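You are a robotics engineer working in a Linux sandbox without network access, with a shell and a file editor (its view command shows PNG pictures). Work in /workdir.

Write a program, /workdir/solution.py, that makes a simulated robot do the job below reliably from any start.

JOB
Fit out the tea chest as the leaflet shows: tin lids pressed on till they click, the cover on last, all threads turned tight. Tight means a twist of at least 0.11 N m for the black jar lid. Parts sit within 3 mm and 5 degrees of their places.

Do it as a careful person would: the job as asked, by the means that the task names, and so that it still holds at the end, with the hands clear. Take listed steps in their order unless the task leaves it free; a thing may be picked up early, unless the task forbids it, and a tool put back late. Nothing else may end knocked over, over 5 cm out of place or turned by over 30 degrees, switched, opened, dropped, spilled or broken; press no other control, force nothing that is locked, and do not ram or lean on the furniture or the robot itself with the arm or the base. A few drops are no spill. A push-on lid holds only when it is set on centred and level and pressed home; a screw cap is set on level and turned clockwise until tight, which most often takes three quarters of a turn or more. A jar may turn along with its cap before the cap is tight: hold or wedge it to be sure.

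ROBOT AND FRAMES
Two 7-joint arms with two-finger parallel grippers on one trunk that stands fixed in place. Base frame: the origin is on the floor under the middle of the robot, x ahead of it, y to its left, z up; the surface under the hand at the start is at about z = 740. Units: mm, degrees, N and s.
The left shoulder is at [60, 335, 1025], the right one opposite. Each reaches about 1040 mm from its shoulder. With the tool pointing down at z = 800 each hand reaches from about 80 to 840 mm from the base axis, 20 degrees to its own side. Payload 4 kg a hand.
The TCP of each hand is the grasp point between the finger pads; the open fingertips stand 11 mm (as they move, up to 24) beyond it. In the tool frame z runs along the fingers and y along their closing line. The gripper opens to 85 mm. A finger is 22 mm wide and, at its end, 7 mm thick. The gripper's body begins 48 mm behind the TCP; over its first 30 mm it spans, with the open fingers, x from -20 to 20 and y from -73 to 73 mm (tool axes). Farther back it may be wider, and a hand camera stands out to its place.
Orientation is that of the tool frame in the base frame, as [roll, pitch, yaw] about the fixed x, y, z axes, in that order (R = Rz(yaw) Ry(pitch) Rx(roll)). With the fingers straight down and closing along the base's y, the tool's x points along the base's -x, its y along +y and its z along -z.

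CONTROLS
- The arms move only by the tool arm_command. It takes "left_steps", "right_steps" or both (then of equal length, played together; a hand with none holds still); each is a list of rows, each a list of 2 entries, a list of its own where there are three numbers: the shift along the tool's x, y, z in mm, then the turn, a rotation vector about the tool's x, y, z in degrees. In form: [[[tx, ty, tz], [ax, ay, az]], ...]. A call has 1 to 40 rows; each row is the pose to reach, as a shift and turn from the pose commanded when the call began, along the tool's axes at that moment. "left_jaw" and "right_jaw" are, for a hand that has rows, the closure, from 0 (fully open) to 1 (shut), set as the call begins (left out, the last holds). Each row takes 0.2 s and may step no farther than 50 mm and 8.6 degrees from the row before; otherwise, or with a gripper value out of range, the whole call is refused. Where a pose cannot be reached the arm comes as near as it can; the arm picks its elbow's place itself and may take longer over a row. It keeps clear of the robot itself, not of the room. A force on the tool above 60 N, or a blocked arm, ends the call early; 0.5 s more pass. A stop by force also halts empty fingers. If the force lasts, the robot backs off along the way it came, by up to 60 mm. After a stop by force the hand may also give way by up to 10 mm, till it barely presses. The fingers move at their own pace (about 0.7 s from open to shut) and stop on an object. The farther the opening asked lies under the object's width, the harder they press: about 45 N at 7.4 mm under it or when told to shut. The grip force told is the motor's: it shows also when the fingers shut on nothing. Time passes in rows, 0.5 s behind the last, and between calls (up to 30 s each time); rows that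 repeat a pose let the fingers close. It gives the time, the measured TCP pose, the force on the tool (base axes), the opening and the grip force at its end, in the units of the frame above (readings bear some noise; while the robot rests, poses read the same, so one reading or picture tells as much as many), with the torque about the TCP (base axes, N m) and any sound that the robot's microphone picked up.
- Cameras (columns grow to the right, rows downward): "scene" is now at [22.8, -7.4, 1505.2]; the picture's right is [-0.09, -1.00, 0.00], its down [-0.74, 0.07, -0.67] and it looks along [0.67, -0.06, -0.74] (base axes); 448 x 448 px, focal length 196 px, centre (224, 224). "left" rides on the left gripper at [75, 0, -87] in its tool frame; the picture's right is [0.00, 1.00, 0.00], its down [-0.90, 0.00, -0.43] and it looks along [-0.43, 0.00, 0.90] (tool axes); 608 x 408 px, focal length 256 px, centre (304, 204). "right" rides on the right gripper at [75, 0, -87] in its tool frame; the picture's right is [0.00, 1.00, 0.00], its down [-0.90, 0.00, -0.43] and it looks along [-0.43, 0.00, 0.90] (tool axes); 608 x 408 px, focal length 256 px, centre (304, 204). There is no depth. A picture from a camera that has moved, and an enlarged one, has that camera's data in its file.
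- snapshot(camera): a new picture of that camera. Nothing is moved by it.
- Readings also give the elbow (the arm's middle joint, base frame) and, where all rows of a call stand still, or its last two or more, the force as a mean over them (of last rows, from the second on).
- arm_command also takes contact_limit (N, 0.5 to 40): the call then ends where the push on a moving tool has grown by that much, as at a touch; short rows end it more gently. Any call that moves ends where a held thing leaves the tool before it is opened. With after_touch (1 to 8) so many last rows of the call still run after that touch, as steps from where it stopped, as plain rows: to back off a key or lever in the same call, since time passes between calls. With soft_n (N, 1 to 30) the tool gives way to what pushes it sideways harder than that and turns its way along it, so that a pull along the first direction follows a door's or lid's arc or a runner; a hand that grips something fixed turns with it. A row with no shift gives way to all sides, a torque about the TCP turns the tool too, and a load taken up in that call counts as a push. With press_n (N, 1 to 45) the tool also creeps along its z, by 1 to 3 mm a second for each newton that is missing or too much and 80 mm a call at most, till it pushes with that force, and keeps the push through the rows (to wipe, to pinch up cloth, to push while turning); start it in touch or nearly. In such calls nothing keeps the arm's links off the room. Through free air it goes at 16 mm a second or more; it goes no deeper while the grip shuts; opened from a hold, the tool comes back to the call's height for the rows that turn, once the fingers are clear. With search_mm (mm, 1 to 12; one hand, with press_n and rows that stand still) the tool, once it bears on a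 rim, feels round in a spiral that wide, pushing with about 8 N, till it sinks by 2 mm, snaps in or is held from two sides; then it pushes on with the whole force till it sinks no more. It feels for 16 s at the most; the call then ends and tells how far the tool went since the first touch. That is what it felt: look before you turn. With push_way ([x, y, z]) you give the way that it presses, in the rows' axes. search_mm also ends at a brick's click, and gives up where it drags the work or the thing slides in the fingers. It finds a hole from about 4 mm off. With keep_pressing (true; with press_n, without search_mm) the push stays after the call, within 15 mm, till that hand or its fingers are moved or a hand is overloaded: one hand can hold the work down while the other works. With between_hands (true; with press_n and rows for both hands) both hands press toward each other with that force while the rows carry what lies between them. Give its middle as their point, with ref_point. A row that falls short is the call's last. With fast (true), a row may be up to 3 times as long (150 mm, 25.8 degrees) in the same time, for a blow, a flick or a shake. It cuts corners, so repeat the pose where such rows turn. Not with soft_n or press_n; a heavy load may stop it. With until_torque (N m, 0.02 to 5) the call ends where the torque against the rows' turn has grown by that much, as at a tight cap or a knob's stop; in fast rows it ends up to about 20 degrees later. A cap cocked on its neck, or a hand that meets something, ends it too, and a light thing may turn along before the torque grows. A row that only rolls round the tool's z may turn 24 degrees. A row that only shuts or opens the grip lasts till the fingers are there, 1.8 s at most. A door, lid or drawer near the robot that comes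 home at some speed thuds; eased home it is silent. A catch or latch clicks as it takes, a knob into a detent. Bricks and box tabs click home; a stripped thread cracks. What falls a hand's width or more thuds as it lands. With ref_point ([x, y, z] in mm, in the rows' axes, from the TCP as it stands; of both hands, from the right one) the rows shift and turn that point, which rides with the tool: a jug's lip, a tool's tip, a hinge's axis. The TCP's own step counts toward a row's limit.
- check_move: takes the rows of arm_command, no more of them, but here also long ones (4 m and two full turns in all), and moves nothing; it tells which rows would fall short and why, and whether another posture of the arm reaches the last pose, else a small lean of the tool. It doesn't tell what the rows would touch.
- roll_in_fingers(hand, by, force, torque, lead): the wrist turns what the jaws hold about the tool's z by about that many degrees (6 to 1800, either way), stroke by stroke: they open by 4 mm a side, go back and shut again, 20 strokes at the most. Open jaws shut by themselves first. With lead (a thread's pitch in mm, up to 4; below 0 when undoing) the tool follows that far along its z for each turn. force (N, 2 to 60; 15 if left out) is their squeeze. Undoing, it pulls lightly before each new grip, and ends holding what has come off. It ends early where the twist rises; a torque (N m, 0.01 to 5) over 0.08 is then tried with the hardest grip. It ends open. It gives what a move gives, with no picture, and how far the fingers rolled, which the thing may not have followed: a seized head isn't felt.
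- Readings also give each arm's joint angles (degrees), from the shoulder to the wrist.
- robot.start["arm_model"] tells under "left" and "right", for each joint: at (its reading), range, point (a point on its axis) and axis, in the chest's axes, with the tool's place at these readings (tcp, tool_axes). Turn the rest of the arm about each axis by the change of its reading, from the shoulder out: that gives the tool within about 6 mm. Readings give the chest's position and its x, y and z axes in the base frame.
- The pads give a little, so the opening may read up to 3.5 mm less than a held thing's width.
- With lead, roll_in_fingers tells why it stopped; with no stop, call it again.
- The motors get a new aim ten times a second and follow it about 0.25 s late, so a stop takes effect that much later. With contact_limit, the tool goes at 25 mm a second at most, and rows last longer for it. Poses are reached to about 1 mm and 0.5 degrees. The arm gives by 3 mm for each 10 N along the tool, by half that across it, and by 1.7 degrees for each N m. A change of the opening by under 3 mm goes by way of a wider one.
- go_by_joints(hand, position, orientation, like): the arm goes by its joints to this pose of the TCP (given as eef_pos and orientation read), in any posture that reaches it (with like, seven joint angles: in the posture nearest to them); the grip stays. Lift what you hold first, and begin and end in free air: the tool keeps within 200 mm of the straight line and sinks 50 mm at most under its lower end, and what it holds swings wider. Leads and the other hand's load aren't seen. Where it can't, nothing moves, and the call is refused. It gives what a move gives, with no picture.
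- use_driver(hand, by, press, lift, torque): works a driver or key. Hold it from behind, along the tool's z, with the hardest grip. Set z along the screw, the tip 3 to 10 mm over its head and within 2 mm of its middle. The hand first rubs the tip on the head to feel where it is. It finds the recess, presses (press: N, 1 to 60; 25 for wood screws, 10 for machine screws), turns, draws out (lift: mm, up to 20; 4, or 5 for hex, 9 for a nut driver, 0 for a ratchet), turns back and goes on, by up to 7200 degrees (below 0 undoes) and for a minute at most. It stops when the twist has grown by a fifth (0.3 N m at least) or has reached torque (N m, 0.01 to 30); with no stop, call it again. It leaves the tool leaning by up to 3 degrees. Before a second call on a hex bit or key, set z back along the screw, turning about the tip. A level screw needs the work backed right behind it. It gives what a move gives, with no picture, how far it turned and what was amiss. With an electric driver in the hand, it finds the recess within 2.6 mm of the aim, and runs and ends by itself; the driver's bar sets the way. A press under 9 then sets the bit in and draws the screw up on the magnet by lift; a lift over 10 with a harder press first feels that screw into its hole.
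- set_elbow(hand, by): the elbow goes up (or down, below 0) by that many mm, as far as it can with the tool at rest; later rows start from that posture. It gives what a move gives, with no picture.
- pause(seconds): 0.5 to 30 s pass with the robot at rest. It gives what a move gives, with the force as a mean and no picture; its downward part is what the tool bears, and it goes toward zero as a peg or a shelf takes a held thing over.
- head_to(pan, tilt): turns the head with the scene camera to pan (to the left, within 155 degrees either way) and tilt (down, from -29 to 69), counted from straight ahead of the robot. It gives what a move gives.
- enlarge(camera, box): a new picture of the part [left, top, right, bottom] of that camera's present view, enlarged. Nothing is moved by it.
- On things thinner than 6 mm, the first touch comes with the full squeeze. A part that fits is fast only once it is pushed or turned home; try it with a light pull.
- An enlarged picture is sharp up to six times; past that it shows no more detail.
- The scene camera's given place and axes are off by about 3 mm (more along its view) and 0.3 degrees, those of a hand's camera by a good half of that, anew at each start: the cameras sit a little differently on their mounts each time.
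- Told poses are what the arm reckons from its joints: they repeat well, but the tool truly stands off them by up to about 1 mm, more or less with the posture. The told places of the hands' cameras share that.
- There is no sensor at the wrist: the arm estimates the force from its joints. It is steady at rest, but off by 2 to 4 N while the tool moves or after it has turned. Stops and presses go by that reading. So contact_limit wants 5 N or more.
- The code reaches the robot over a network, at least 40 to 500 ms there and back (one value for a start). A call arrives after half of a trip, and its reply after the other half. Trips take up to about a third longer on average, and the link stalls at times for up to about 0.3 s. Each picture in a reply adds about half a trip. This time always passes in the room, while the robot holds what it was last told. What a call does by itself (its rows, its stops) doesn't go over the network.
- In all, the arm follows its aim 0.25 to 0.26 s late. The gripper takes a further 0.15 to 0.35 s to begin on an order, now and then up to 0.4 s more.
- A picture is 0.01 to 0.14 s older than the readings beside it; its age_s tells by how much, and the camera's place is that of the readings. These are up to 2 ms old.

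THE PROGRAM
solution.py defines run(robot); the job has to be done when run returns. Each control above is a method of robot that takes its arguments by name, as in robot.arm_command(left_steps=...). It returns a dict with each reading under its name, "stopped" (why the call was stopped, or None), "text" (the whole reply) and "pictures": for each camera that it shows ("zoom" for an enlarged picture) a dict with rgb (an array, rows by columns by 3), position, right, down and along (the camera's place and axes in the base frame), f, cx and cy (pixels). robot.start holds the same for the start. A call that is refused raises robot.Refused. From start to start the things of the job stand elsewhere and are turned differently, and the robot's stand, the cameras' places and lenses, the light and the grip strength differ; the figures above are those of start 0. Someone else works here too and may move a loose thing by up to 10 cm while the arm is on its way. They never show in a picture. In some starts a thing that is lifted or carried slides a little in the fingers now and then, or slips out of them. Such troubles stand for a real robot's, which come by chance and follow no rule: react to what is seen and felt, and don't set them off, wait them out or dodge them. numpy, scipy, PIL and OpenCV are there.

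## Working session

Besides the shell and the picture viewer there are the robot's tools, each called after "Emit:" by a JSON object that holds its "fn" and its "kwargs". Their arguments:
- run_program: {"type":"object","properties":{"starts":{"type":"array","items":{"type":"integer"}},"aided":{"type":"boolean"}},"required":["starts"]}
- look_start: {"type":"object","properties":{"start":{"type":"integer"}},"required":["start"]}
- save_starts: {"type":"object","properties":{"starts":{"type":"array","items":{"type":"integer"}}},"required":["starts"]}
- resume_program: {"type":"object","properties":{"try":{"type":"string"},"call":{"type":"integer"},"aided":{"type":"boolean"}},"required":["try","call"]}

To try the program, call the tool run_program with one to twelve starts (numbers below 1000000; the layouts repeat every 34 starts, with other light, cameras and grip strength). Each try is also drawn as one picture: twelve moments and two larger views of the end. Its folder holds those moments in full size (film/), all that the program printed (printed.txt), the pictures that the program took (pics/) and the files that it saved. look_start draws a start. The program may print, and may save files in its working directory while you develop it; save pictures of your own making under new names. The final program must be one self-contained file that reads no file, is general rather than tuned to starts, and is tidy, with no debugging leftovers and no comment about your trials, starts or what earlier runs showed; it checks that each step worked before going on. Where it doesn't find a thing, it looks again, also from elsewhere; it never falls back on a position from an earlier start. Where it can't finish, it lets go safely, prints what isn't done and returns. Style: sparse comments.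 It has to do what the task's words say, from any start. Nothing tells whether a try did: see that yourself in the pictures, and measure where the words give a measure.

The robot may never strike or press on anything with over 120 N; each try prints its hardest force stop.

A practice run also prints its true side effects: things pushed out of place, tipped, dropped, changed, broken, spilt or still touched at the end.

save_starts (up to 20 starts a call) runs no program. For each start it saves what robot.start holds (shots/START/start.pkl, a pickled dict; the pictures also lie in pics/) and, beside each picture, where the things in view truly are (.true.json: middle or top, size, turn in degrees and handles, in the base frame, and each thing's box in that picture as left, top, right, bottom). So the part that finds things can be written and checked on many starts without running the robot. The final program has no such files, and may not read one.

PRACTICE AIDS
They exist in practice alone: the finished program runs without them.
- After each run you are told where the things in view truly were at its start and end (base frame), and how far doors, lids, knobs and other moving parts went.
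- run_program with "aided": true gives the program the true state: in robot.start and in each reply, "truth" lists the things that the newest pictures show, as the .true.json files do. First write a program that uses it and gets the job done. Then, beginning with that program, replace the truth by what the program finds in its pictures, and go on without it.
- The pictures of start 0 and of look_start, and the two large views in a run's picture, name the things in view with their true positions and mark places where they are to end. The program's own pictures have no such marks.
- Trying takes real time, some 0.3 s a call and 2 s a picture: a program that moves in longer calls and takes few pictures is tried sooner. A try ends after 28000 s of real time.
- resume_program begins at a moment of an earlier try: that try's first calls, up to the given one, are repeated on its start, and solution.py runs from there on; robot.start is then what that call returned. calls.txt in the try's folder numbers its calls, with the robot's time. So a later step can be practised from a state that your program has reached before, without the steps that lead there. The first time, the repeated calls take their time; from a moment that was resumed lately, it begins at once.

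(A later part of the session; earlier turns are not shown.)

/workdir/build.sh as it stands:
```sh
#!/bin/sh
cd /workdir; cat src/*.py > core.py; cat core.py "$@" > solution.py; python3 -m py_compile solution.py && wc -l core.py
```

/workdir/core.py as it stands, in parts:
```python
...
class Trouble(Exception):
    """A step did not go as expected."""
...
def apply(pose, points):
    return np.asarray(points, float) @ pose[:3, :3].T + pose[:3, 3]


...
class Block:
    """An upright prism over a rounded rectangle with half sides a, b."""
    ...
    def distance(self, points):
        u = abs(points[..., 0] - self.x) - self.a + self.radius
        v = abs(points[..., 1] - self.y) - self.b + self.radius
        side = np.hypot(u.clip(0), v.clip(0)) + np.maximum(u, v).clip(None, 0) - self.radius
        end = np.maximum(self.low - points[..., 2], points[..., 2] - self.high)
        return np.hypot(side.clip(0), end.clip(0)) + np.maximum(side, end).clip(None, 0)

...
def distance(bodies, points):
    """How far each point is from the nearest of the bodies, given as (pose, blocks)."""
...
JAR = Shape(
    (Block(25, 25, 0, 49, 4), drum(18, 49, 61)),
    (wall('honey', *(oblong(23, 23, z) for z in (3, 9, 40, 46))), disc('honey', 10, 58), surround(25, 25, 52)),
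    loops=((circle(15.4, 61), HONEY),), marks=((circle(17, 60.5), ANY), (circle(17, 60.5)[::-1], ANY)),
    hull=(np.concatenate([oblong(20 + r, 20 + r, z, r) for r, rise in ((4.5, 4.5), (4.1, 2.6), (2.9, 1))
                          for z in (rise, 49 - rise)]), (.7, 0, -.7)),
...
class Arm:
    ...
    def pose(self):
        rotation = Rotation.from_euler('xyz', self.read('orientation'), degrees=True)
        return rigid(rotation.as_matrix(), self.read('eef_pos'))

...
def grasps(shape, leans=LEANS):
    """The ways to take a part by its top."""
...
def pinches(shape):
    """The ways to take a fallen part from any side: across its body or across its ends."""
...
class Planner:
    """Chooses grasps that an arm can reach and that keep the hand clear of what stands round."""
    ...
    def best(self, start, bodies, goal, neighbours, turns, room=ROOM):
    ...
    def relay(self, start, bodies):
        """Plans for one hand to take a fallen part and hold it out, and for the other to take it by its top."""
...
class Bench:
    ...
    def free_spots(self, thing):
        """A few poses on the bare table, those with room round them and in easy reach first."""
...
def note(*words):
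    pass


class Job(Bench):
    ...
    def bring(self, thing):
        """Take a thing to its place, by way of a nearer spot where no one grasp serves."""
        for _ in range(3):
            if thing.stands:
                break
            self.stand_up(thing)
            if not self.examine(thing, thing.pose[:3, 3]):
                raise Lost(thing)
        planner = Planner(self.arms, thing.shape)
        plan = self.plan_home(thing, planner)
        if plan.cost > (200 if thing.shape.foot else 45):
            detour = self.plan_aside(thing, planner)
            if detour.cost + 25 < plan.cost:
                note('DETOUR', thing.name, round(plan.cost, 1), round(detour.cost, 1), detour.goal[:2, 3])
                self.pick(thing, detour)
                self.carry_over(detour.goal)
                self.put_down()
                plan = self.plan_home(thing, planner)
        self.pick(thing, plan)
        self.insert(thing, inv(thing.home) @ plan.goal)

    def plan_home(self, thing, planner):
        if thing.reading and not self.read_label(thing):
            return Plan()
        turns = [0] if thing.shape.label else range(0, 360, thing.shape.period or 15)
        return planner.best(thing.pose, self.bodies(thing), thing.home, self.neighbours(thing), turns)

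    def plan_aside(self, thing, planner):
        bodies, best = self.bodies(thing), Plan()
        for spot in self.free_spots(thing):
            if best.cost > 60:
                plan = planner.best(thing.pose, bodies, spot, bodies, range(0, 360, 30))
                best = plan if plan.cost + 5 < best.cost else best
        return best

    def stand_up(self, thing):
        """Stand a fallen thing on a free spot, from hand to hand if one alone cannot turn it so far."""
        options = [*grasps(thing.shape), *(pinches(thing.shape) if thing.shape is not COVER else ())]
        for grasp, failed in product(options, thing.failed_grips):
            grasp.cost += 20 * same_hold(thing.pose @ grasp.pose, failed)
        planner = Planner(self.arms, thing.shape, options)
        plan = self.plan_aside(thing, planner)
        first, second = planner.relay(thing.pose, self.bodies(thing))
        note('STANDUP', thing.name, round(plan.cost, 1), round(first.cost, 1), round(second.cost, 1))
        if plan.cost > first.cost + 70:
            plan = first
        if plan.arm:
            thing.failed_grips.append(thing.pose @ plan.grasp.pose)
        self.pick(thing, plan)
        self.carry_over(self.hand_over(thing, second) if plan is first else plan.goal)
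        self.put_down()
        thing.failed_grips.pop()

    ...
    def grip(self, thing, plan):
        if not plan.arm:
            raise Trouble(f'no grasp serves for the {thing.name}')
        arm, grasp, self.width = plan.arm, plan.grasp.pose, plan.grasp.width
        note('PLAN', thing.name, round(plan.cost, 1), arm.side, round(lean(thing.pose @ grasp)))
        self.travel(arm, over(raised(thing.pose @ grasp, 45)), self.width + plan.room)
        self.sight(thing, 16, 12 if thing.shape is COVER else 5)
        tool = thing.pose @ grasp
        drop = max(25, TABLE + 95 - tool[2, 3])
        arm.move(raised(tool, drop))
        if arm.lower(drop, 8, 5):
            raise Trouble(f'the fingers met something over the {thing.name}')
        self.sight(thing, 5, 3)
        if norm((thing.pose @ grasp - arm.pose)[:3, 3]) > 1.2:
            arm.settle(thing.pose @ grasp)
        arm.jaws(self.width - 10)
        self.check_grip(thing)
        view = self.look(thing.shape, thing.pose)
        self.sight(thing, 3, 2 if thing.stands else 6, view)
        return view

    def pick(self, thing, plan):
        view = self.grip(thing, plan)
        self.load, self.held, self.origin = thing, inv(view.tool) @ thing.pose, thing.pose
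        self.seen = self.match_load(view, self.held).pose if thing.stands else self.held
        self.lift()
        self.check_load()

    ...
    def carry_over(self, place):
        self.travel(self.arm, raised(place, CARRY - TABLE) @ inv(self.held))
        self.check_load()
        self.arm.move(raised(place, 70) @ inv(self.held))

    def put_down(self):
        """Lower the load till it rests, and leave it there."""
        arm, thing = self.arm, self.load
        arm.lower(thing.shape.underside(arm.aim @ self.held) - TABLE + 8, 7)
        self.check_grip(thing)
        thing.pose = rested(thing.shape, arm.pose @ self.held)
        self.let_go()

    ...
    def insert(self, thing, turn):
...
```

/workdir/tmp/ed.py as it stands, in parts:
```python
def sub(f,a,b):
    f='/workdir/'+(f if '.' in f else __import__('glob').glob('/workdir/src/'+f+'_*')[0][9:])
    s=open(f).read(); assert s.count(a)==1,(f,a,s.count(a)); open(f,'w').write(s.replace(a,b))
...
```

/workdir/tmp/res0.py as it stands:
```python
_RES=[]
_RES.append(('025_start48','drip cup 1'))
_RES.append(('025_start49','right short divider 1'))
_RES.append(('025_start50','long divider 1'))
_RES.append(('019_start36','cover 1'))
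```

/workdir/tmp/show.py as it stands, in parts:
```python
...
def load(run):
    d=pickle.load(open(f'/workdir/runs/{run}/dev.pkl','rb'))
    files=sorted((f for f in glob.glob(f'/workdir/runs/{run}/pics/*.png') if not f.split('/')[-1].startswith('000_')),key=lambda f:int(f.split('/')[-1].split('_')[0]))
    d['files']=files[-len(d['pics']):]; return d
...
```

View /workdir/runs/035_start85/film.png

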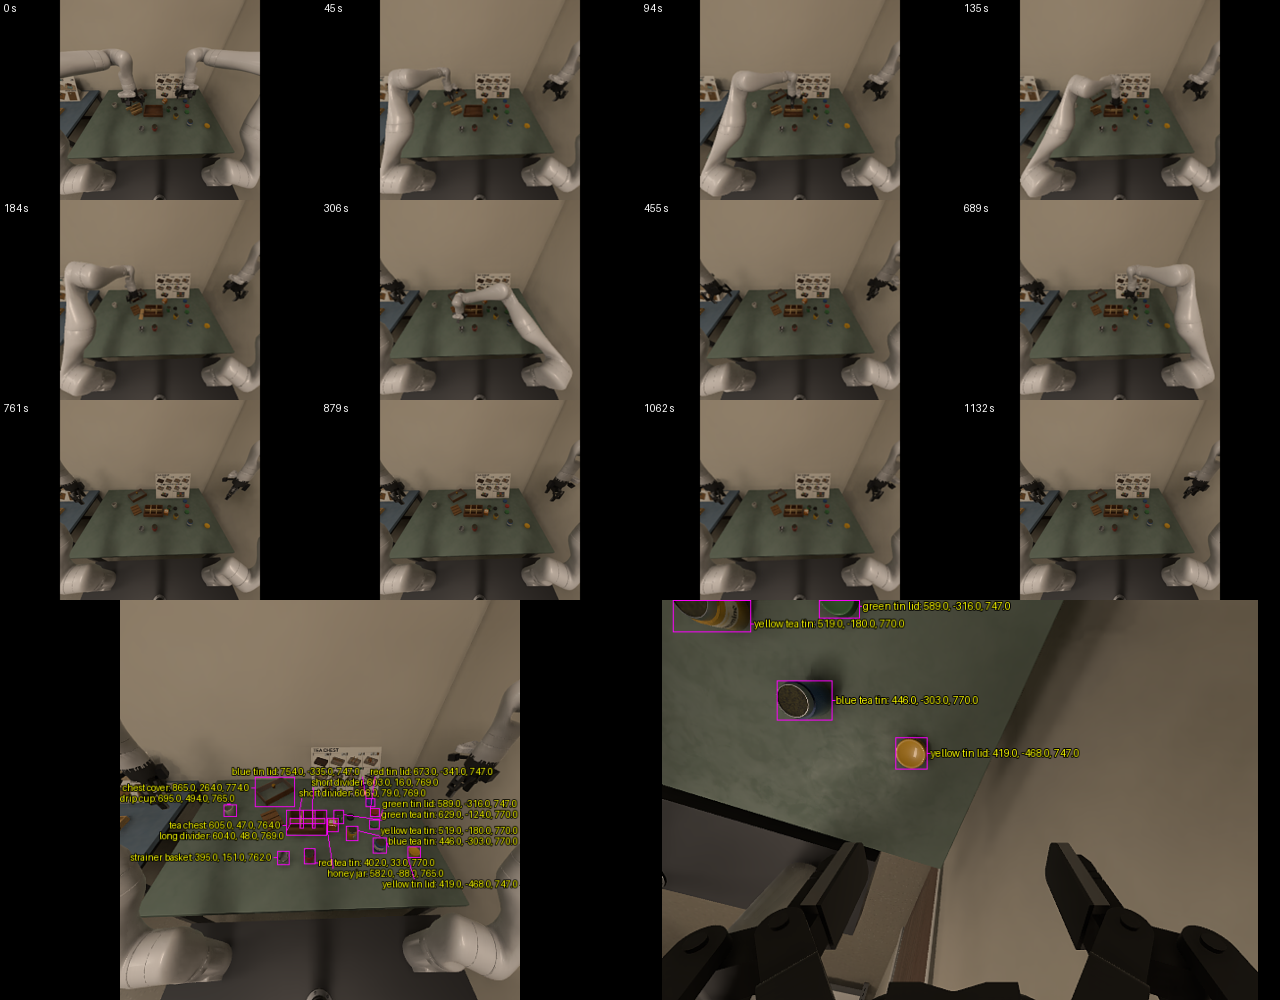

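```bash
cd /workdir && cat src/c_arm.py; cat dev.py; cat tmp/r.sh; cat tmp/inj.py tmp/p.py
```

```text
# ---------------------------------------------------------------- the arms

DOWN = np.diag([-1.0, 1, -1, 1])
UPPER_ARM, FOREARM, HAND = 420.0, 313.0, 309.5
REACH = 722.0
FULL_OPENING = 85.0
STEEP = 58      # a hand that leans farther is moved by its joints
BACK = 110      # how far a hand keeps back before and after it meets the other


def fingertip(opening):
    """How far the fingertips stand beyond the TCP."""
    return float(np.interp(opening, [0, 20, 40, 50, 60, 72, 85], [24.3, 24.1, 22.5, 20.9, 18.7, 15.5, 11]))


def gripper(opening):
    """The hand as blocks in the tool frame."""
    tip, half = fingertip(opening), opening / 2
    blocks = [Block(20, max(half + 31, 62), -80, -48), drum(44, -330, -80), Block(22, 48, -130, -90, x=78)]
    for side in (-1, 1):
        blocks += [Block(11, 3.6, tip - 38, tip, y=side * (half + 3.6)),
                   Block(9, 5, tip - 40, tip - 8, y=side * (half + 7)),
                   Block(15, 7.5, tip - 52, tip - 37, y=side * (half + 7.5)),
                   Block(20, 19, tip - 75, tip - 47, y=side * max(half + 14, 24))]
    return blocks


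@lru_cache
def hand_skin(opening):
    return np.concatenate([block.skin() for block in gripper(opening)])


@lru_cache
def fingertips(opening):
    return hand_skin(opening)[hand_skin(opening)[:, 2] > 0]


def tool_pose(yaw, pitch=0.0):
    """The fingers pointing down, leaning about their closing line."""
    return frame(yaw=yaw) @ twist([0, 0, 0, 0, pitch, 0]) @ DOWN


def lean(tool):
    return 180 - tilt(tool)


def wrist(pose):
    return pose[:3, 3] - HAND * pose[:3, 2]


def sweep(start, goal, turn, shares):
    """Poses between two: seen from above, the wrist goes straight while the hand turns about the upright."""
    yaw = heading(start @ DOWN)
    leans = [untwist(frame(yaw=-y) @ pose @ DOWN) for y, pose in ((yaw, start), (yaw + turn, goal))]
    poses = []
    for s in shares:
        pose = frame(yaw=yaw + s * turn) @ twist(leans[0] + s * (leans[1] - leans[0])) @ DOWN
        pose[:3, 3] = wrist(start) + s * (wrist(goal) - wrist(start)) + HAND * pose[:3, 2]
        pose[2, 3] = start[2, 3] + s * (goal - start)[2, 3]
        poses.append(pose)
    return poses


class Arm:
    def __init__(self, robot, side):
        self.robot, self.side = robot, side
        self.sign = 1 if side == 'left' else -1
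        self.shoulder = np.array([60.0, 333.0 * self.sign, 1025.0])
        self.reply = robot.start
        self.aim = self.pose
        self.sounds = ''

    def read(self, name):
        return np.array(self.reply[f'{self.side}_{name}'], float)

    @property
    def pose(self):
        rotation = Rotation.from_euler('xyz', self.read('orientation'), degrees=True)
        return rigid(rotation.as_matrix(), self.read('eef_pos'))

    @property
    def opening(self):
        return float(self.read('width'))

    @property
    def heard_snap(self):
        return self.sounds.rfind('snap') > self.sounds.rfind('pop')

    @property
    def roll(self):
        return -self.sign * self.read('joint angles')[6]

    @property
    def rest(self):
        """A pose out of the other arm's way and of the head's view."""
        return frame(480, 530 * self.sign, 1080) @ tool_pose(180 + 25 * self.sign + np.clip(self.roll, -130, 130))

    @property
    def ready(self):
        """A pose in free air, from which the hand can swing round."""
        return frame(0, -300 * self.sign, -90) @ self.rest

    def posture(self, pose):
        """With the elbow up: the wrist's distance from the shoulder, its bend and its roll."""
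        line = wrist(pose) - self.shoulder
        stretch = norm(line)
        line /= stretch
        span = min(stretch, UPPER_ARM + FOREARM)
        cos = min(1.0, max(-1.0, (FOREARM ** 2 + span ** 2 - UPPER_ARM ** 2) / (2 * FOREARM * span)))
        forearm = cos * line - math.sqrt(1 - cos ** 2) * unit([0, 0, 1] - line[2] * line)
        x, y, z = forearm @ pose[:3, :3]
        return stretch, math.degrees(math.acos(min(1.0, z))), math.degrees(math.atan2(y, x))

    def swing(self, pose):
        """How far the upper arm leans out. Where it stands straight up, the shoulder may turn over."""
        line = wrist(pose) - self.shoulder
        cos = (UPPER_ARM ** 2 + line @ line - FOREARM ** 2) / (2 * UPPER_ARM * norm(line))
        return math.degrees(math.acos(unit(line)[2]) - math.acos(min(1.0, cos)))

    def strain(self, pose, slack=0):
        """A cost for coming near the arm's limits; infinite beyond them."""
        stretch, bend, roll = self.posture(pose)
        across = -self.sign * wrist(pose)[1]
        if max(290 - stretch, stretch - REACH, 14 - bend, bend - 112, abs(roll) - 166, across - 240) > slack:
            return math.inf
        return (max(0, stretch - 690) / 4 + max(0, abs(roll) - 135) / 6 + max(0, 30 - bend, bend - 100) / 3
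                + max(0, 15 - self.swing(pose)) + max(0, across - 150) / 10)

    def winding(self, pose, roll=None):
        """The hand's yaw, counted so that the last joint can turn from any one value to any other."""
        if roll is None:
            roll = self.posture(pose)[2]
        about = bearing(wrist(pose) - self.shoulder) + 180 + roll
        return about + wrap(heading(pose @ DOWN) - about)

    def turn_to(self, goal):
        return self.winding(goal) - self.winding(self.aim, self.roll)

    def effort(self, goal):
        return abs(self.turn_to(goal)) / 60 + min(4, apart(self.aim, goal) / 100)

    def offer(self, pose):
        """A cost for meeting the other hand in a pose, coming from the arm's own side."""
        if lean(pose) > 100 or self.sign * pose[1, 2] > 0.05:
            return math.inf
        return max(self.strain(pose), self.strain(pose @ frame(z=-BACK))) + lean(pose) / 10 + 10 * abs(pose[0, 2])

    def play(self, poses, opening=None, **options):
        """Command a run of poses. Returns whether it ran to its end."""
        if opening is not None:
            options[f'{self.side}_jaw'] = float(np.clip(1 - opening / FULL_OPENING, 0, 1))
        for first in range(0, len(poses), 40):
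            batch = poses[first:first + 40]
            steps = [untwist(inv(self.aim) @ pose).reshape(2, 3).tolist() for pose in batch]
            self.reply = self.robot.arm_command(**{f'{self.side}_steps': steps}, **options)
            self.sounds += str(self.reply.get('heard', ''))
            cut_short = self.reply['stopped'] or 'out of reach' in self.reply['text']
            # The commanded pose is known only by reckoning, so it is drawn toward the measured one.
            doubt = 1 if cut_short else min(1, norm(steps[-1][0]) / 90)
            self.aim = batch[-1] @ twist(doubt * untwist(inv(batch[-1]) @ self.pose))
            if cut_short:
                return False
        return True

    def glide(self, legs, step=42.0, dwell=0, **options):
        """Go through the (pose, rough turn) legs, easing in and out of each."""
        poses, start = [], self.aim
        for goal, turn in legs:
            turn += wrap(heading(goal @ DOWN) - heading(start @ DOWN) - turn)
            probe = sweep(start, goal, turn, np.linspace(0, 1, 9))
            moves = np.array([untwist(inv(a) @ b) for a, b in zip(probe, probe[1:])])
            rows = 8 * max(norm(moves[:, :3], axis=1).max() / step, norm(moves[:, 3:], axis=1).max() / 8.2)
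            pace = np.r_[.3, .7, np.ones(max(0, math.ceil(rows - 2))), .7, .3] if rows > .4 else np.ones(1)
            poses += sweep(start, goal, turn, np.cumsum(pace) / pace.sum())
            start = goal
        return self.play(poses + poses[-1:] * dwell, **options)

    def reach_for(self, goal, **options):
        return self.glide([(goal, 0)], **options)

    def move(self, goal, **options):
        if not self.reach_for(goal, **options):
            raise Trouble(f'the {self.side} arm did not get through')

    def settle(self, goal):
        """A short move that also makes up for how far the arm is off its last aim."""
        self.aim = frame(*(self.pose - self.aim)[:2, 3]) @ self.aim
        self.move(goal, dwell=1)

    def lower(self, depth, force, step=4.0):
        """Go straight down till something is felt. Returns whether it was."""
        return not self.reach_for(raised(self.aim, -depth), step=step, contact_limit=force)

    def holds(self, width):
        return -4.5 < self.opening - width < 3 and self.read('finger_force') > 5

    def jaws(self, opening):
        self.play([self.aim], opening)

    def roll_load(self, angle):
        """Turn a cap along its thread. Returns how far it went and whether it came up tight."""
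        self.reply = self.robot.roll_in_fingers(hand=self.side, by=angle, torque=0.16, lead=math.copysign(3, angle))
        self.aim = self.pose
        return abs(self.reply['fingers rolled']), 'torque asked' in str(self.reply['stopped'])

    def swing_to(self, goal):
        """Go by the joints, so as to end with the elbow up."""
        stretch, bend, roll = self.posture(goal)
        if abs(roll - self.roll) > 120:
            self.play([self.aim @ frame(yaw=turn) for turn in np.linspace(0, 0.7 * (self.roll - roll), 32)])
        way, swing = bearing(wrist(goal) - self.shoulder), self.swing(goal)
        elbow = math.degrees(math.acos((stretch ** 2 - UPPER_ARM ** 2 - FOREARM ** 2) / (2 * UPPER_ARM * FOREARM)))
        hand = goal[:3, 2] @ Rotation.from_euler('yz', [swing + elbow, way], degrees=True).as_matrix()
        like = [-self.sign * way, swing, 0, elbow, self.sign * bearing(hand), bend, -self.sign * roll]
        angles = Rotation.from_matrix(goal[:3, :3]).as_euler('xyz', degrees=True)
        self.reply = self.robot.go_by_joints(hand=self.side, position=goal[:3, 3].tolist(),
                                             orientation=angles.tolist(), like=like)
        self.aim = self.pose
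        if self.reply['stopped']:
            raise Trouble(f'the {self.side} arm did not get through')

    def unwind(self):
        """Bring the elbow back up, if it has wandered off."""
        joints = self.read('joint angles')
        if min(joints[1], joints[5]) < 5 or abs(joints[2]) > 50:
            self.swing_to(self.aim)




# ================= development wrapper (not part of the final program)
import pickle as _pk, time as _time, traceback as _tb
np.set_printoptions(suppress=True)
_LOG = open('log.txt', 'w'); _FITS = []; _PICS = []; _CALLS = []; _ST = dict(n=0, truth={}, pic=-1, job=None)
def note(*w): print(*w, file=_LOG, flush=True)
def _r(v, n=1): return np.round(np.array(v, float), n).tolist()
class _Robot:
    def __init__(s, r): s.r = r; s.start = r.start; s.Refused = r.Refused; s.tr(r.start)
    def tr(s, rep):
        for t in rep.get('truth') or []:
            n = t['name']
            if n == 'short divider':
                old = [k for k in _ST['truth'] if k.startswith(n)]
                d = {k: norm(np.subtract(_ST['truth'][k]['centre'], t['centre'])) for k in old}
                n = min(d, key=d.get) if d and (len(d) == 2 or min(d.values()) < 10) else n + str(len(old))
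            _ST['truth'][n] = t
    def __getattr__(s, name):
        def call(**kw):
            _ST['n'] += 1
            try: rep = getattr(s.r, name)(**kw)
            except s.r.Refused as e:
                note('REFUSED', name, str(e)[:200]); _CALLS.append((name, kw, str(e))); raise
            s.tr(rep)
            pics = {}
            for k, p in rep.get('pictures', {}).items():
                _ST['pic'] += 1; p['idx'] = _ST['pic']; pics[k] = {a: b for a, b in p.items() if a != 'rgb'}
                _PICS.append(dict(pics[k], cam=kw.get('camera'), call=_ST['n'], truth=rep.get('truth')))
            _CALLS.append((name, kw, dict(rep, pictures=pics)))
            h = kw.get('hand') or ('left' if 'left_steps' in kw else 'right' if 'right_steps' in kw else None)
            if h and 'clock' in rep:
                extra = [l[:230] for l in rep['text'].split('\n') if not l.startswith(('clock', 'left_', 'right_', 'chest ', 'head pan')) and 'joints allow' not in l]
                extra = ['TOUCH' if 'changed by as much' in l else l for l in extra]
                o = {k.replace(h + '_', ''): (round(v, 2) if isinstance(v, float) else v) for k, v in kw.items() if 'steps' not in k and k != 'hand'}
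                note(f"  #{_ST['n']} t{rep['clock']} {h[0]}", '' if name == 'arm_command' else name, len(kw.get(h + '_steps', [])), o or '', rep[h + '_eef_pos'], 'F', rep[h + '_force'], 'w', rep[h + '_width'], rep[h + '_finger_force'], 'q', [int(a) for a in rep[h + '_joint angles']][2:], *extra)
            return rep
        return call
_vi = View.__init__
def _view_init(self, picture, *a, **k):
    _vi(self, picture, *a, **k); self.idx = picture.get('idx', -1)
View.__init__ = _view_init
_em = edge_model
def edge_model(shape, eye):
    _ST['shape'] = _ST['shape'] or shape; return _em(shape, eye)
_gm = group_model
def group_model(members, eye):
    _ST['members'] = [(p, _name(s), bool(s.hull)) for p, s in members]; return _gm(members, eye)
def _name(s):
    j = _ST['job']; return next(t.name for t in (j.chest, *j.parts) if t.shape.blocks is s.blocks)
_al = align
def align(views, model, pose, pivot, search, doubt, bodies=(), **k):
    view = views[0]
    _ST['shape'] = _ST['members'] = None; t = _time.process_time()
    m = _al(views, model, pose, pivot, search, doubt, bodies, **k)
    j = _ST['job']; name = 'fingers'
    if _ST['shape'] is not None: name = _name(_ST['shape'])
    d = untwist(inv(pivot) @ m.pose @ inv(pose) @ pivot)
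    if _ST.get('quiet'): return m
    note(f'    fit{len(_FITS)} p{view.idx} {name}{" HELD" if doubt[4] else ""} d', _r(d, 2), 'at', _r(m.pose[:3, 3]), round(heading(m.pose), 1), f'share {m.share:.2f} n {m.count}', '' if m else 'BAD', f'{_time.process_time()-t:.1f}s')
    bl = lambda B: [(p, [vars(b) for b in bs]) for p, bs in B]
    _FITS.append(dict(idx=view.idx, name=name, members=_ST['members'], call=_ST['n'], cam=view.pose, tool=view.tool, hand=bl(view.hand), pose=pose, pivot=pivot, search=search, doubt=doubt, bodies=bl(bodies), out=m.pose, share=m.share, count=m.count))
    return m
_mf = match_fallen
def match_fallen(views, shape, middles, bodies):
    _ST['quiet'] = 1; m = _mf(views, shape, middles, bodies); _ST['quiet'] = 0
    if m.pose is not None: align(views[:1], partial(group_model, [(frame(), shape)]), m.pose, frame(), np.zeros(6), np.zeros(6), bodies)
    return m
_EX = []; _VIEWS = []; _TRK = []
_bl = lambda B: [(p, [vars(b) for b in bs]) for p, bs in B]
_pv = lambda v: dict(idx=v.idx, cam=v.pose, tool=v.tool, hand=_bl(v.hand))
def _tname(n):
    w = n.split()
    return {'strainer': 'strainer basket', 'cover': 'chest cover'}.get(n) or ('short divider' if 'short' in n else f'{w[0]} tea tin' if w[-1] == 'tin' else f'{w[0]} tin lid' if w[-1] == 'lid' and len(w) == 2 else n)
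_lk = Bench.look
def _look(self, *a, **k):
    v = _lk(self, *a, **k); _VIEWS.append(dict(_pv(v), wide=not a)); return v
Bench.look = _look
_ex = Bench.examine
def _examine(self, thing, spot, *a):
    n = len(_VIEWS); e = dict(name=thing.name, spot=np.array(spot), bodies=_bl(self.bodies(thing)), poses={t.name: (t.pose, t.placed) for t in (self.chest, *self.parts)})
    try: return _ex(self, thing, spot, *a)
    finally: _EX.append(dict(e, views=_VIEWS[n:], out=thing.pose, truth=[t for k, t in _ST['truth'].items() if k.startswith(_tname(thing.name))]))
Bench.examine = _examine
_td = Job.track_down
def _track(self, thing, surveys):
    v = surveys[0].view
    _TRK.append(dict(name=thing.name, dropped=thing.dropped, head=dict(png=cv2.imencode('.png', np.uint8(v.rgb))[1], pose=v.pose, focal=v.focal, centre=v.centre), area=self.area, poses={t.name: (t.pose, t.placed) for t in (self.chest, *self.parts)}, truth=dict(_ST['truth']), fixtures=_bl(self.fixtures)))
    return _td(self, thing, surveys)
Job.track_down = _track
_ji = Job.__init__
def _job_init(self, robot):
    _ST['job'] = self; _ji(self, robot)
Job.__init__ = _job_init
_ti = Trouble.__init__
def _tr_init(self, *a):
    note('TROUBLE', *a); _ti(self, *a); _ST['troubles'] = _ST.get('troubles', 0) + 1
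    if _ST['troubles'] > _ST.get('limit', 99): raise RuntimeError('too many troubles')
Trouble.__init__ = _tr_init
_CP = {}
def checkpoint(job, tag):
    import copy
    note('CHECKPOINT', tag, 'call', _ST['n'])
    bl = lambda B: [(p, [vars(b) for b in bs]) for p, bs in B]
    _CP[tag] = copy.deepcopy(dict(n=_ST['n'], things=[(t.pose, t.placed, t.reading and t.reading.votes, t.dropped) for t in (job.chest, *job.parts)], area=job.area, fixtures=bl(job.fixtures), rack=[], head_error=job.head_error,
        arm=job.arm and job.arm.side, load=job.load and job.load.name, held=job.held, aims=[a.aim for a in job.arms], cams=[(c.offset, c.mount, c.trusted) for c in job.cameras.values()], replies=[{k: v for k, v in a.reply.items() if k != 'pictures'} for a in job.arms]))
def _restore(robot, folder, tag):
    d = _pk.load(open(f'/workdir/runs/{folder}/dev.pkl', 'rb')); c = d['cp'][tag]
    robot.start = _ST['start'] = d['start']; job = Job(robot); _ST['n'] = c['n']
    for t, (t.pose, t.placed, v, t.dropped) in ((t, (*x, None)[:4]) for t, x in zip((job.chest, *job.parts), c['things'])):
        t.fast = t.placed
        if v is not None: t.reading = LabelReading(t.shape.label); t.reading.votes = v
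    lb = lambda B: [(p, [Block(**b) for b in bs]) for p, bs in B]
    job.area, job.fixtures, job.head_error, job.held = c['area'], lb(c['fixtures']) + lb(c['rack']), c['head_error'], c['held']
    job.arm = next((a for a in job.arms if a.side == c['arm']), None); job.load = next((t for t in job.parts if t.name == c['load']), None)
    for a, aim, rep, cam in zip(job.arms, c['aims'], c['replies'], c['cams']):
        a.aim, a.reply = aim, rep; k = job.cameras[a]; k.offset, k.mount, k.trusted = cam
    job.by = {t.name: t for t in job.parts}
    return job
_run = run
def run(robot):
    try: _run(_Robot(robot))
    except Exception: note(_tb.format_exc()); print(_tb.format_exc()[-200:])
    finally: _pk.dump(dict(fits=_FITS, pics=_PICS, calls=_CALLS, start=_ST.get('start', robot.start), cp=_CP, ex=_EX, trk=_TRK), open('dev.pkl', 'wb'))
#!/bin/sh
# r.sh RUN TAG [RUN TAG ...]
cd /workdir; echo "_RES=[]" > tmp/res0.py
while [ -n "$1" ]; do echo "_RES.append(('$1','$2'))" >> tmp/res0.py; grep -H "CHECKPOINT $2 call" runs/$1/log.txt; shift 2; done
./build.sh dev.py tmp/res0.py ${X:-tmp/res.py}

# ---- test harness: opens the fingers during some carries, to practise the recovery
_P = dict(p=0.35, rng=None, todo={}, only=None)
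_play = Arm.play
def _inj(self, poses, opening=None, **o):
    job = _ST['job']; t = job.load
    if _P['rng'] is None: _P['rng'] = np.random.default_rng(int(abs(self.robot.start['left_eef_pos'][0]) * 10) + _P.get('seed', 0))
    rng = _P['rng']
    if t is None or self is not job.arm or opening is not None or 'contact_limit' in o or len(poses) < 7: return _play(self, poses, opening, **o)
    if t.name not in _P['todo']:
        p = _P['p'] if _P['only'] is None else float(t.name in _P['only'])
        _P['todo'][t.name] = (0 if rng.random() < .25 else 1) if rng.random() < p else -1
    _P['todo'][t.name] -= 1
    if _P['todo'][t.name] != -1: return _play(self, poses, opening, **o)
    k = max(1, int(len(poses) * rng.uniform(.3, 1)) - 2)
    note('INJECT', t.name, k, len(poses), poses[k][:3, 3].round())
    _play(self, poses[:k]); _play(self, poses[k:k + 3], job.width + 6); _play(self, [self.aim], job.width - 10)
    return False
Arm.play = _inj
_P.update(p=0.25,seed=1)
```

```bash
cd /workdir && cat tmp/ed.py tmp/res.py; grep -n "CHECKPOINT honey" runs/035_start85/log.txt; cat > tmp/hem.py <<'E'
import sys,pickle; sys.path.insert(0,'/workdir')
import core; from core import *
d=pickle.load(open('/workdir/runs/035_start85/dev.pkl','rb'))
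class R: start=d['start']; Refused=Exception
job=Job(R())
e=[e for e in d['ex'] if e['name']=='honey jar' and e['out'] is not None][0]
c=d['cp']['honey jar 1']
lb = lambda B: [(p, [Block(**b) for b in bs]) for p, bs in B]
job.area,job.fixtures=c['area'],lb(c['fixtures'])
for t in (job.chest,*job.parts): t.pose,t.placed=e['poses'][t.name]
jar=job.parts[3]; jar.pose=e['out']; print(jar.pose.round(2))
green=[t for t in job.parts if t.name=='green tin'][0]
for label in ('as is','no tin'):
  if label=='no tin': green.pose=None
  for room in (14,8,5):
    core.ROOM=room
    opts=[*grasps(JAR),*pinches(JAR)]
    p=Planner(job.arms,JAR,opts)
    bodies=job.bodies(jar)
    print(label,room,[round(p.best(jar.pose,bodies,s,bodies,range(0,360,30),room).cost,1) for s in job.free_spots(jar)],[round(x.cost,1) for x in p.relay(jar.pose,bodies)])
E
./build.sh dev.py; python3 tmp/hem.py
```

```text
def sub(f,a,b):
    f='/workdir/'+(f if '.' in f else __import__('glob').glob('/workdir/src/'+f+'_*')[0][9:])
    s=open(f).read(); assert s.count(a)==1,(f,a,s.count(a)); open(f,'w').write(s.replace(a,b))
def span(f,a,z,b):
    """replace from a up to (not including) z"""
    f='/workdir/'+(f if '.' in f else __import__('glob').glob('/workdir/src/'+f+'_*')[0][9:])
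    s=open(f).read(); assert s.count(a)==1,(f,a,s.count(a)); i=s.index(a); j=s.index(z,i+1) if z else len(s); open(f,'w').write(s[:i]+b+s[j:])

def _which(robot):
    def miss(r):
        d = _pk.load(open(f'/workdir/runs/{r[0]}/dev.pkl', 'rb')); rep = d['calls'][d['cp'][r[1]]['n'] - 1][2]
        return sum(norm(np.subtract(rep[k], robot.start[k])) for k in ('left_eef_pos', 'right_eef_pos'))
    return min(_RES, key=miss)
def _run(robot):
    run, tag = _which(robot)
    job = _restore(robot, run, tag); t = job.by[tag.rstrip(' 0123456789')]
    if tag[-1].isdigit(): t.pose = None
    _ST['limit'] = 3
    job.fit(t); job.park()
263:CHECKPOINT honey jar call 205
287:CHECKPOINT honey jar 1 call 222
317:CHECKPOINT honey jar 2 call 252
342:CHECKPOINT honey jar 3 call 272
366:CHECKPOINT honey jar 4 call 291
394:CHECKPOINT honey jar 5 call 319
418:CHECKPOINT honey jar 6 call 338
446:CHECKPOINT honey jar 7 call 366
1907 core.py
[[ 2.2000e-01  4.0000e-02  9.7000e-01  5.5233e+02]
 [ 9.8000e-01  0.0000e+00 -2.2000e-01 -8.0760e+01]
 [-1.0000e-02  1.0000e+00 -4.0000e-02  7.6699e+02]
 [ 0.0000e+00  0.0000e+00  0.0000e+00  1.0000e+00]]
as is 14 [inf, inf, inf] [inf, inf]
as is 8 [inf, inf, inf] [inf, inf]
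as is 5 [inf, inf, inf] [inf, inf]
no tin 14 [inf, inf, inf] [np.float64(14.8), np.float64(17.4)]
no tin 8 [inf, inf, inf] [np.float64(14.7), np.float64(18.7)]
no tin 5 [inf, inf, inf] [np.float64(14.7), np.float64(19.2)]
```

```bash
cd /workdir/tmp && cp -r ../src src_v3 && python3 - <<'E'
from ed import *
sub('h','''                self.pick(thing, detour)
                self.carry_over(detour.goal)
                self.put_down()
                plan = self.plan_home(thing, planner)
''','''                self.set_aside(thing, detour)
                plan = self.plan_home(thing, planner)
            elif not plan.arm:
                self.make_room(thing)
                plan = self.plan_home(thing, planner)
''')
sub('h','''    def stand_up(self, thing):
''','''    def set_aside(self, thing, plan):
        self.pick(thing, plan)
        self.carry_over(plan.goal)
        self.put_down()

    def make_room(self, thing):
        """Move the nearest loose part away from a thing that the fingers cannot get at."""
        gaps = {t: distance([t.body], apply(thing.pose, thing.shape.skin)).min() for t in self.parts
                if t is not thing and t.pose is not None and t.stands and not t.shape.foot}
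        for other in sorted((t for t in gaps if gaps[t] < 50), key=gaps.get):
            plan = self.plan_aside(other, Planner(self.arms, other.shape))
            if plan.arm:
                note('MAKEROOM', other.name)
                return self.set_aside(other, plan)
        raise Trouble(f'no grasp serves for the {thing.name}')

    def stand_up(self, thing):
''')
sub('h','''        if plan.arm:
            thing.failed_grips.append(thing.pose @ plan.grasp.pose)
''','''        if not plan.arm:
            return self.make_room(thing)
        thing.failed_grips.append(thing.pose @ plan.grasp.pose)
''')
E
cd ..; tmp/r.sh 035_start85 'honey jar 1'
```

```text
runs/035_start85/log.txt:CHECKPOINT honey jar 1 call 222
1925 core.py
```

Emit:
{"fn": "resume_program", "kwargs": {"try": "035_start85", "call": 222, "aided": true}}

```text
start 85: the program ran to its end; ended at 888 s after 118 calls; force stops 0; side effects: none; picture: runs/036_start85/film.png
truly, at the start (base frame, mm): tea chest middle [605.0, 48.0, 764.0], turned 88.0 degrees; long divider middle [670.0, 267.0, 767.0], turned -60.0 degrees; short divider middle [634.0, 246.0, 767.0], turned -60.0 degrees; short divider middle [597.0, 224.0, 767.0], turned -60.0 degrees; green tea tin middle [615.0, -117.0, 770.0], turned -1.0 degrees; red tea tin middle [402.0, 33.0, 770.0], turned 120.0 degrees; blue tea tin middle [446.0, -303.0, 770.0], turned -122.0 degrees; yellow tea tin middle [519.0, -180.0, 770.0], turned -29.0 degrees; honey jar middle [744.0, -84.0, 770.0], turned -132.0 degrees; drip cup middle [695.0, 494.0, 765.0], turned -150.0 degrees; strainer basket middle [395.0, 151.0, 762.0], turned 71.0 degrees; chest cover middle [865.0, 264.0, 774.0], turned 130.0 degrees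; green tin lid middle [589.0, -316.0, 747.0], turned 27.0 degrees; red tin lid middle [673.0, -341.0, 747.0], turned -11.0 degrees; blue tin lid middle [754.0, -335.0, 747.0], turned 112.0 degrees; yellow tin lid middle [419.0, -468.0, 747.0], turned 107.0 degrees
truly, at the end (base frame, mm): tea chest middle [605.0, 47.0, 764.0], turned 88.0 degrees; long divider middle [604.0, 48.0, 769.0], turned -92.0 degrees; short divider middle [606.0, 79.0, 769.0], turned 178.0 degrees; short divider middle [603.0, 16.0, 769.0], turned -2.0 degrees; green tea tin middle [439.0, -90.0, 770.0], turned -4.0 degrees; red tea tin middle [402.0, 33.0, 770.0], turned 120.0 degrees; blue tea tin middle [446.0, -303.0, 770.0], turned -122.0 degrees; yellow tea tin middle [519.0, -180.0, 770.0], turned -29.0 degrees; honey jar middle [636.0, 46.0, 780.0], turned 88.0 degrees; drip cup middle [695.0, 494.0, 765.0], turned -150.0 degrees; strainer basket middle [395.0, 151.0, 762.0], turned 71.0 degrees; chest cover middle [865.0, 264.0, 774.0], turned 130.0 degrees; green tin lid middle [589.0, -316.0, 747.0], turned 27.0 degrees; red tin lid middle [673.0, -341.0, 747.0], turned -11.0 degrees; blue tin lid middle [754.0, -335.0, 747.0], turned 112.0 degrees; yellow tin lid middle [419.0, -468.0, 747.0], turned 107.0 degrees
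```

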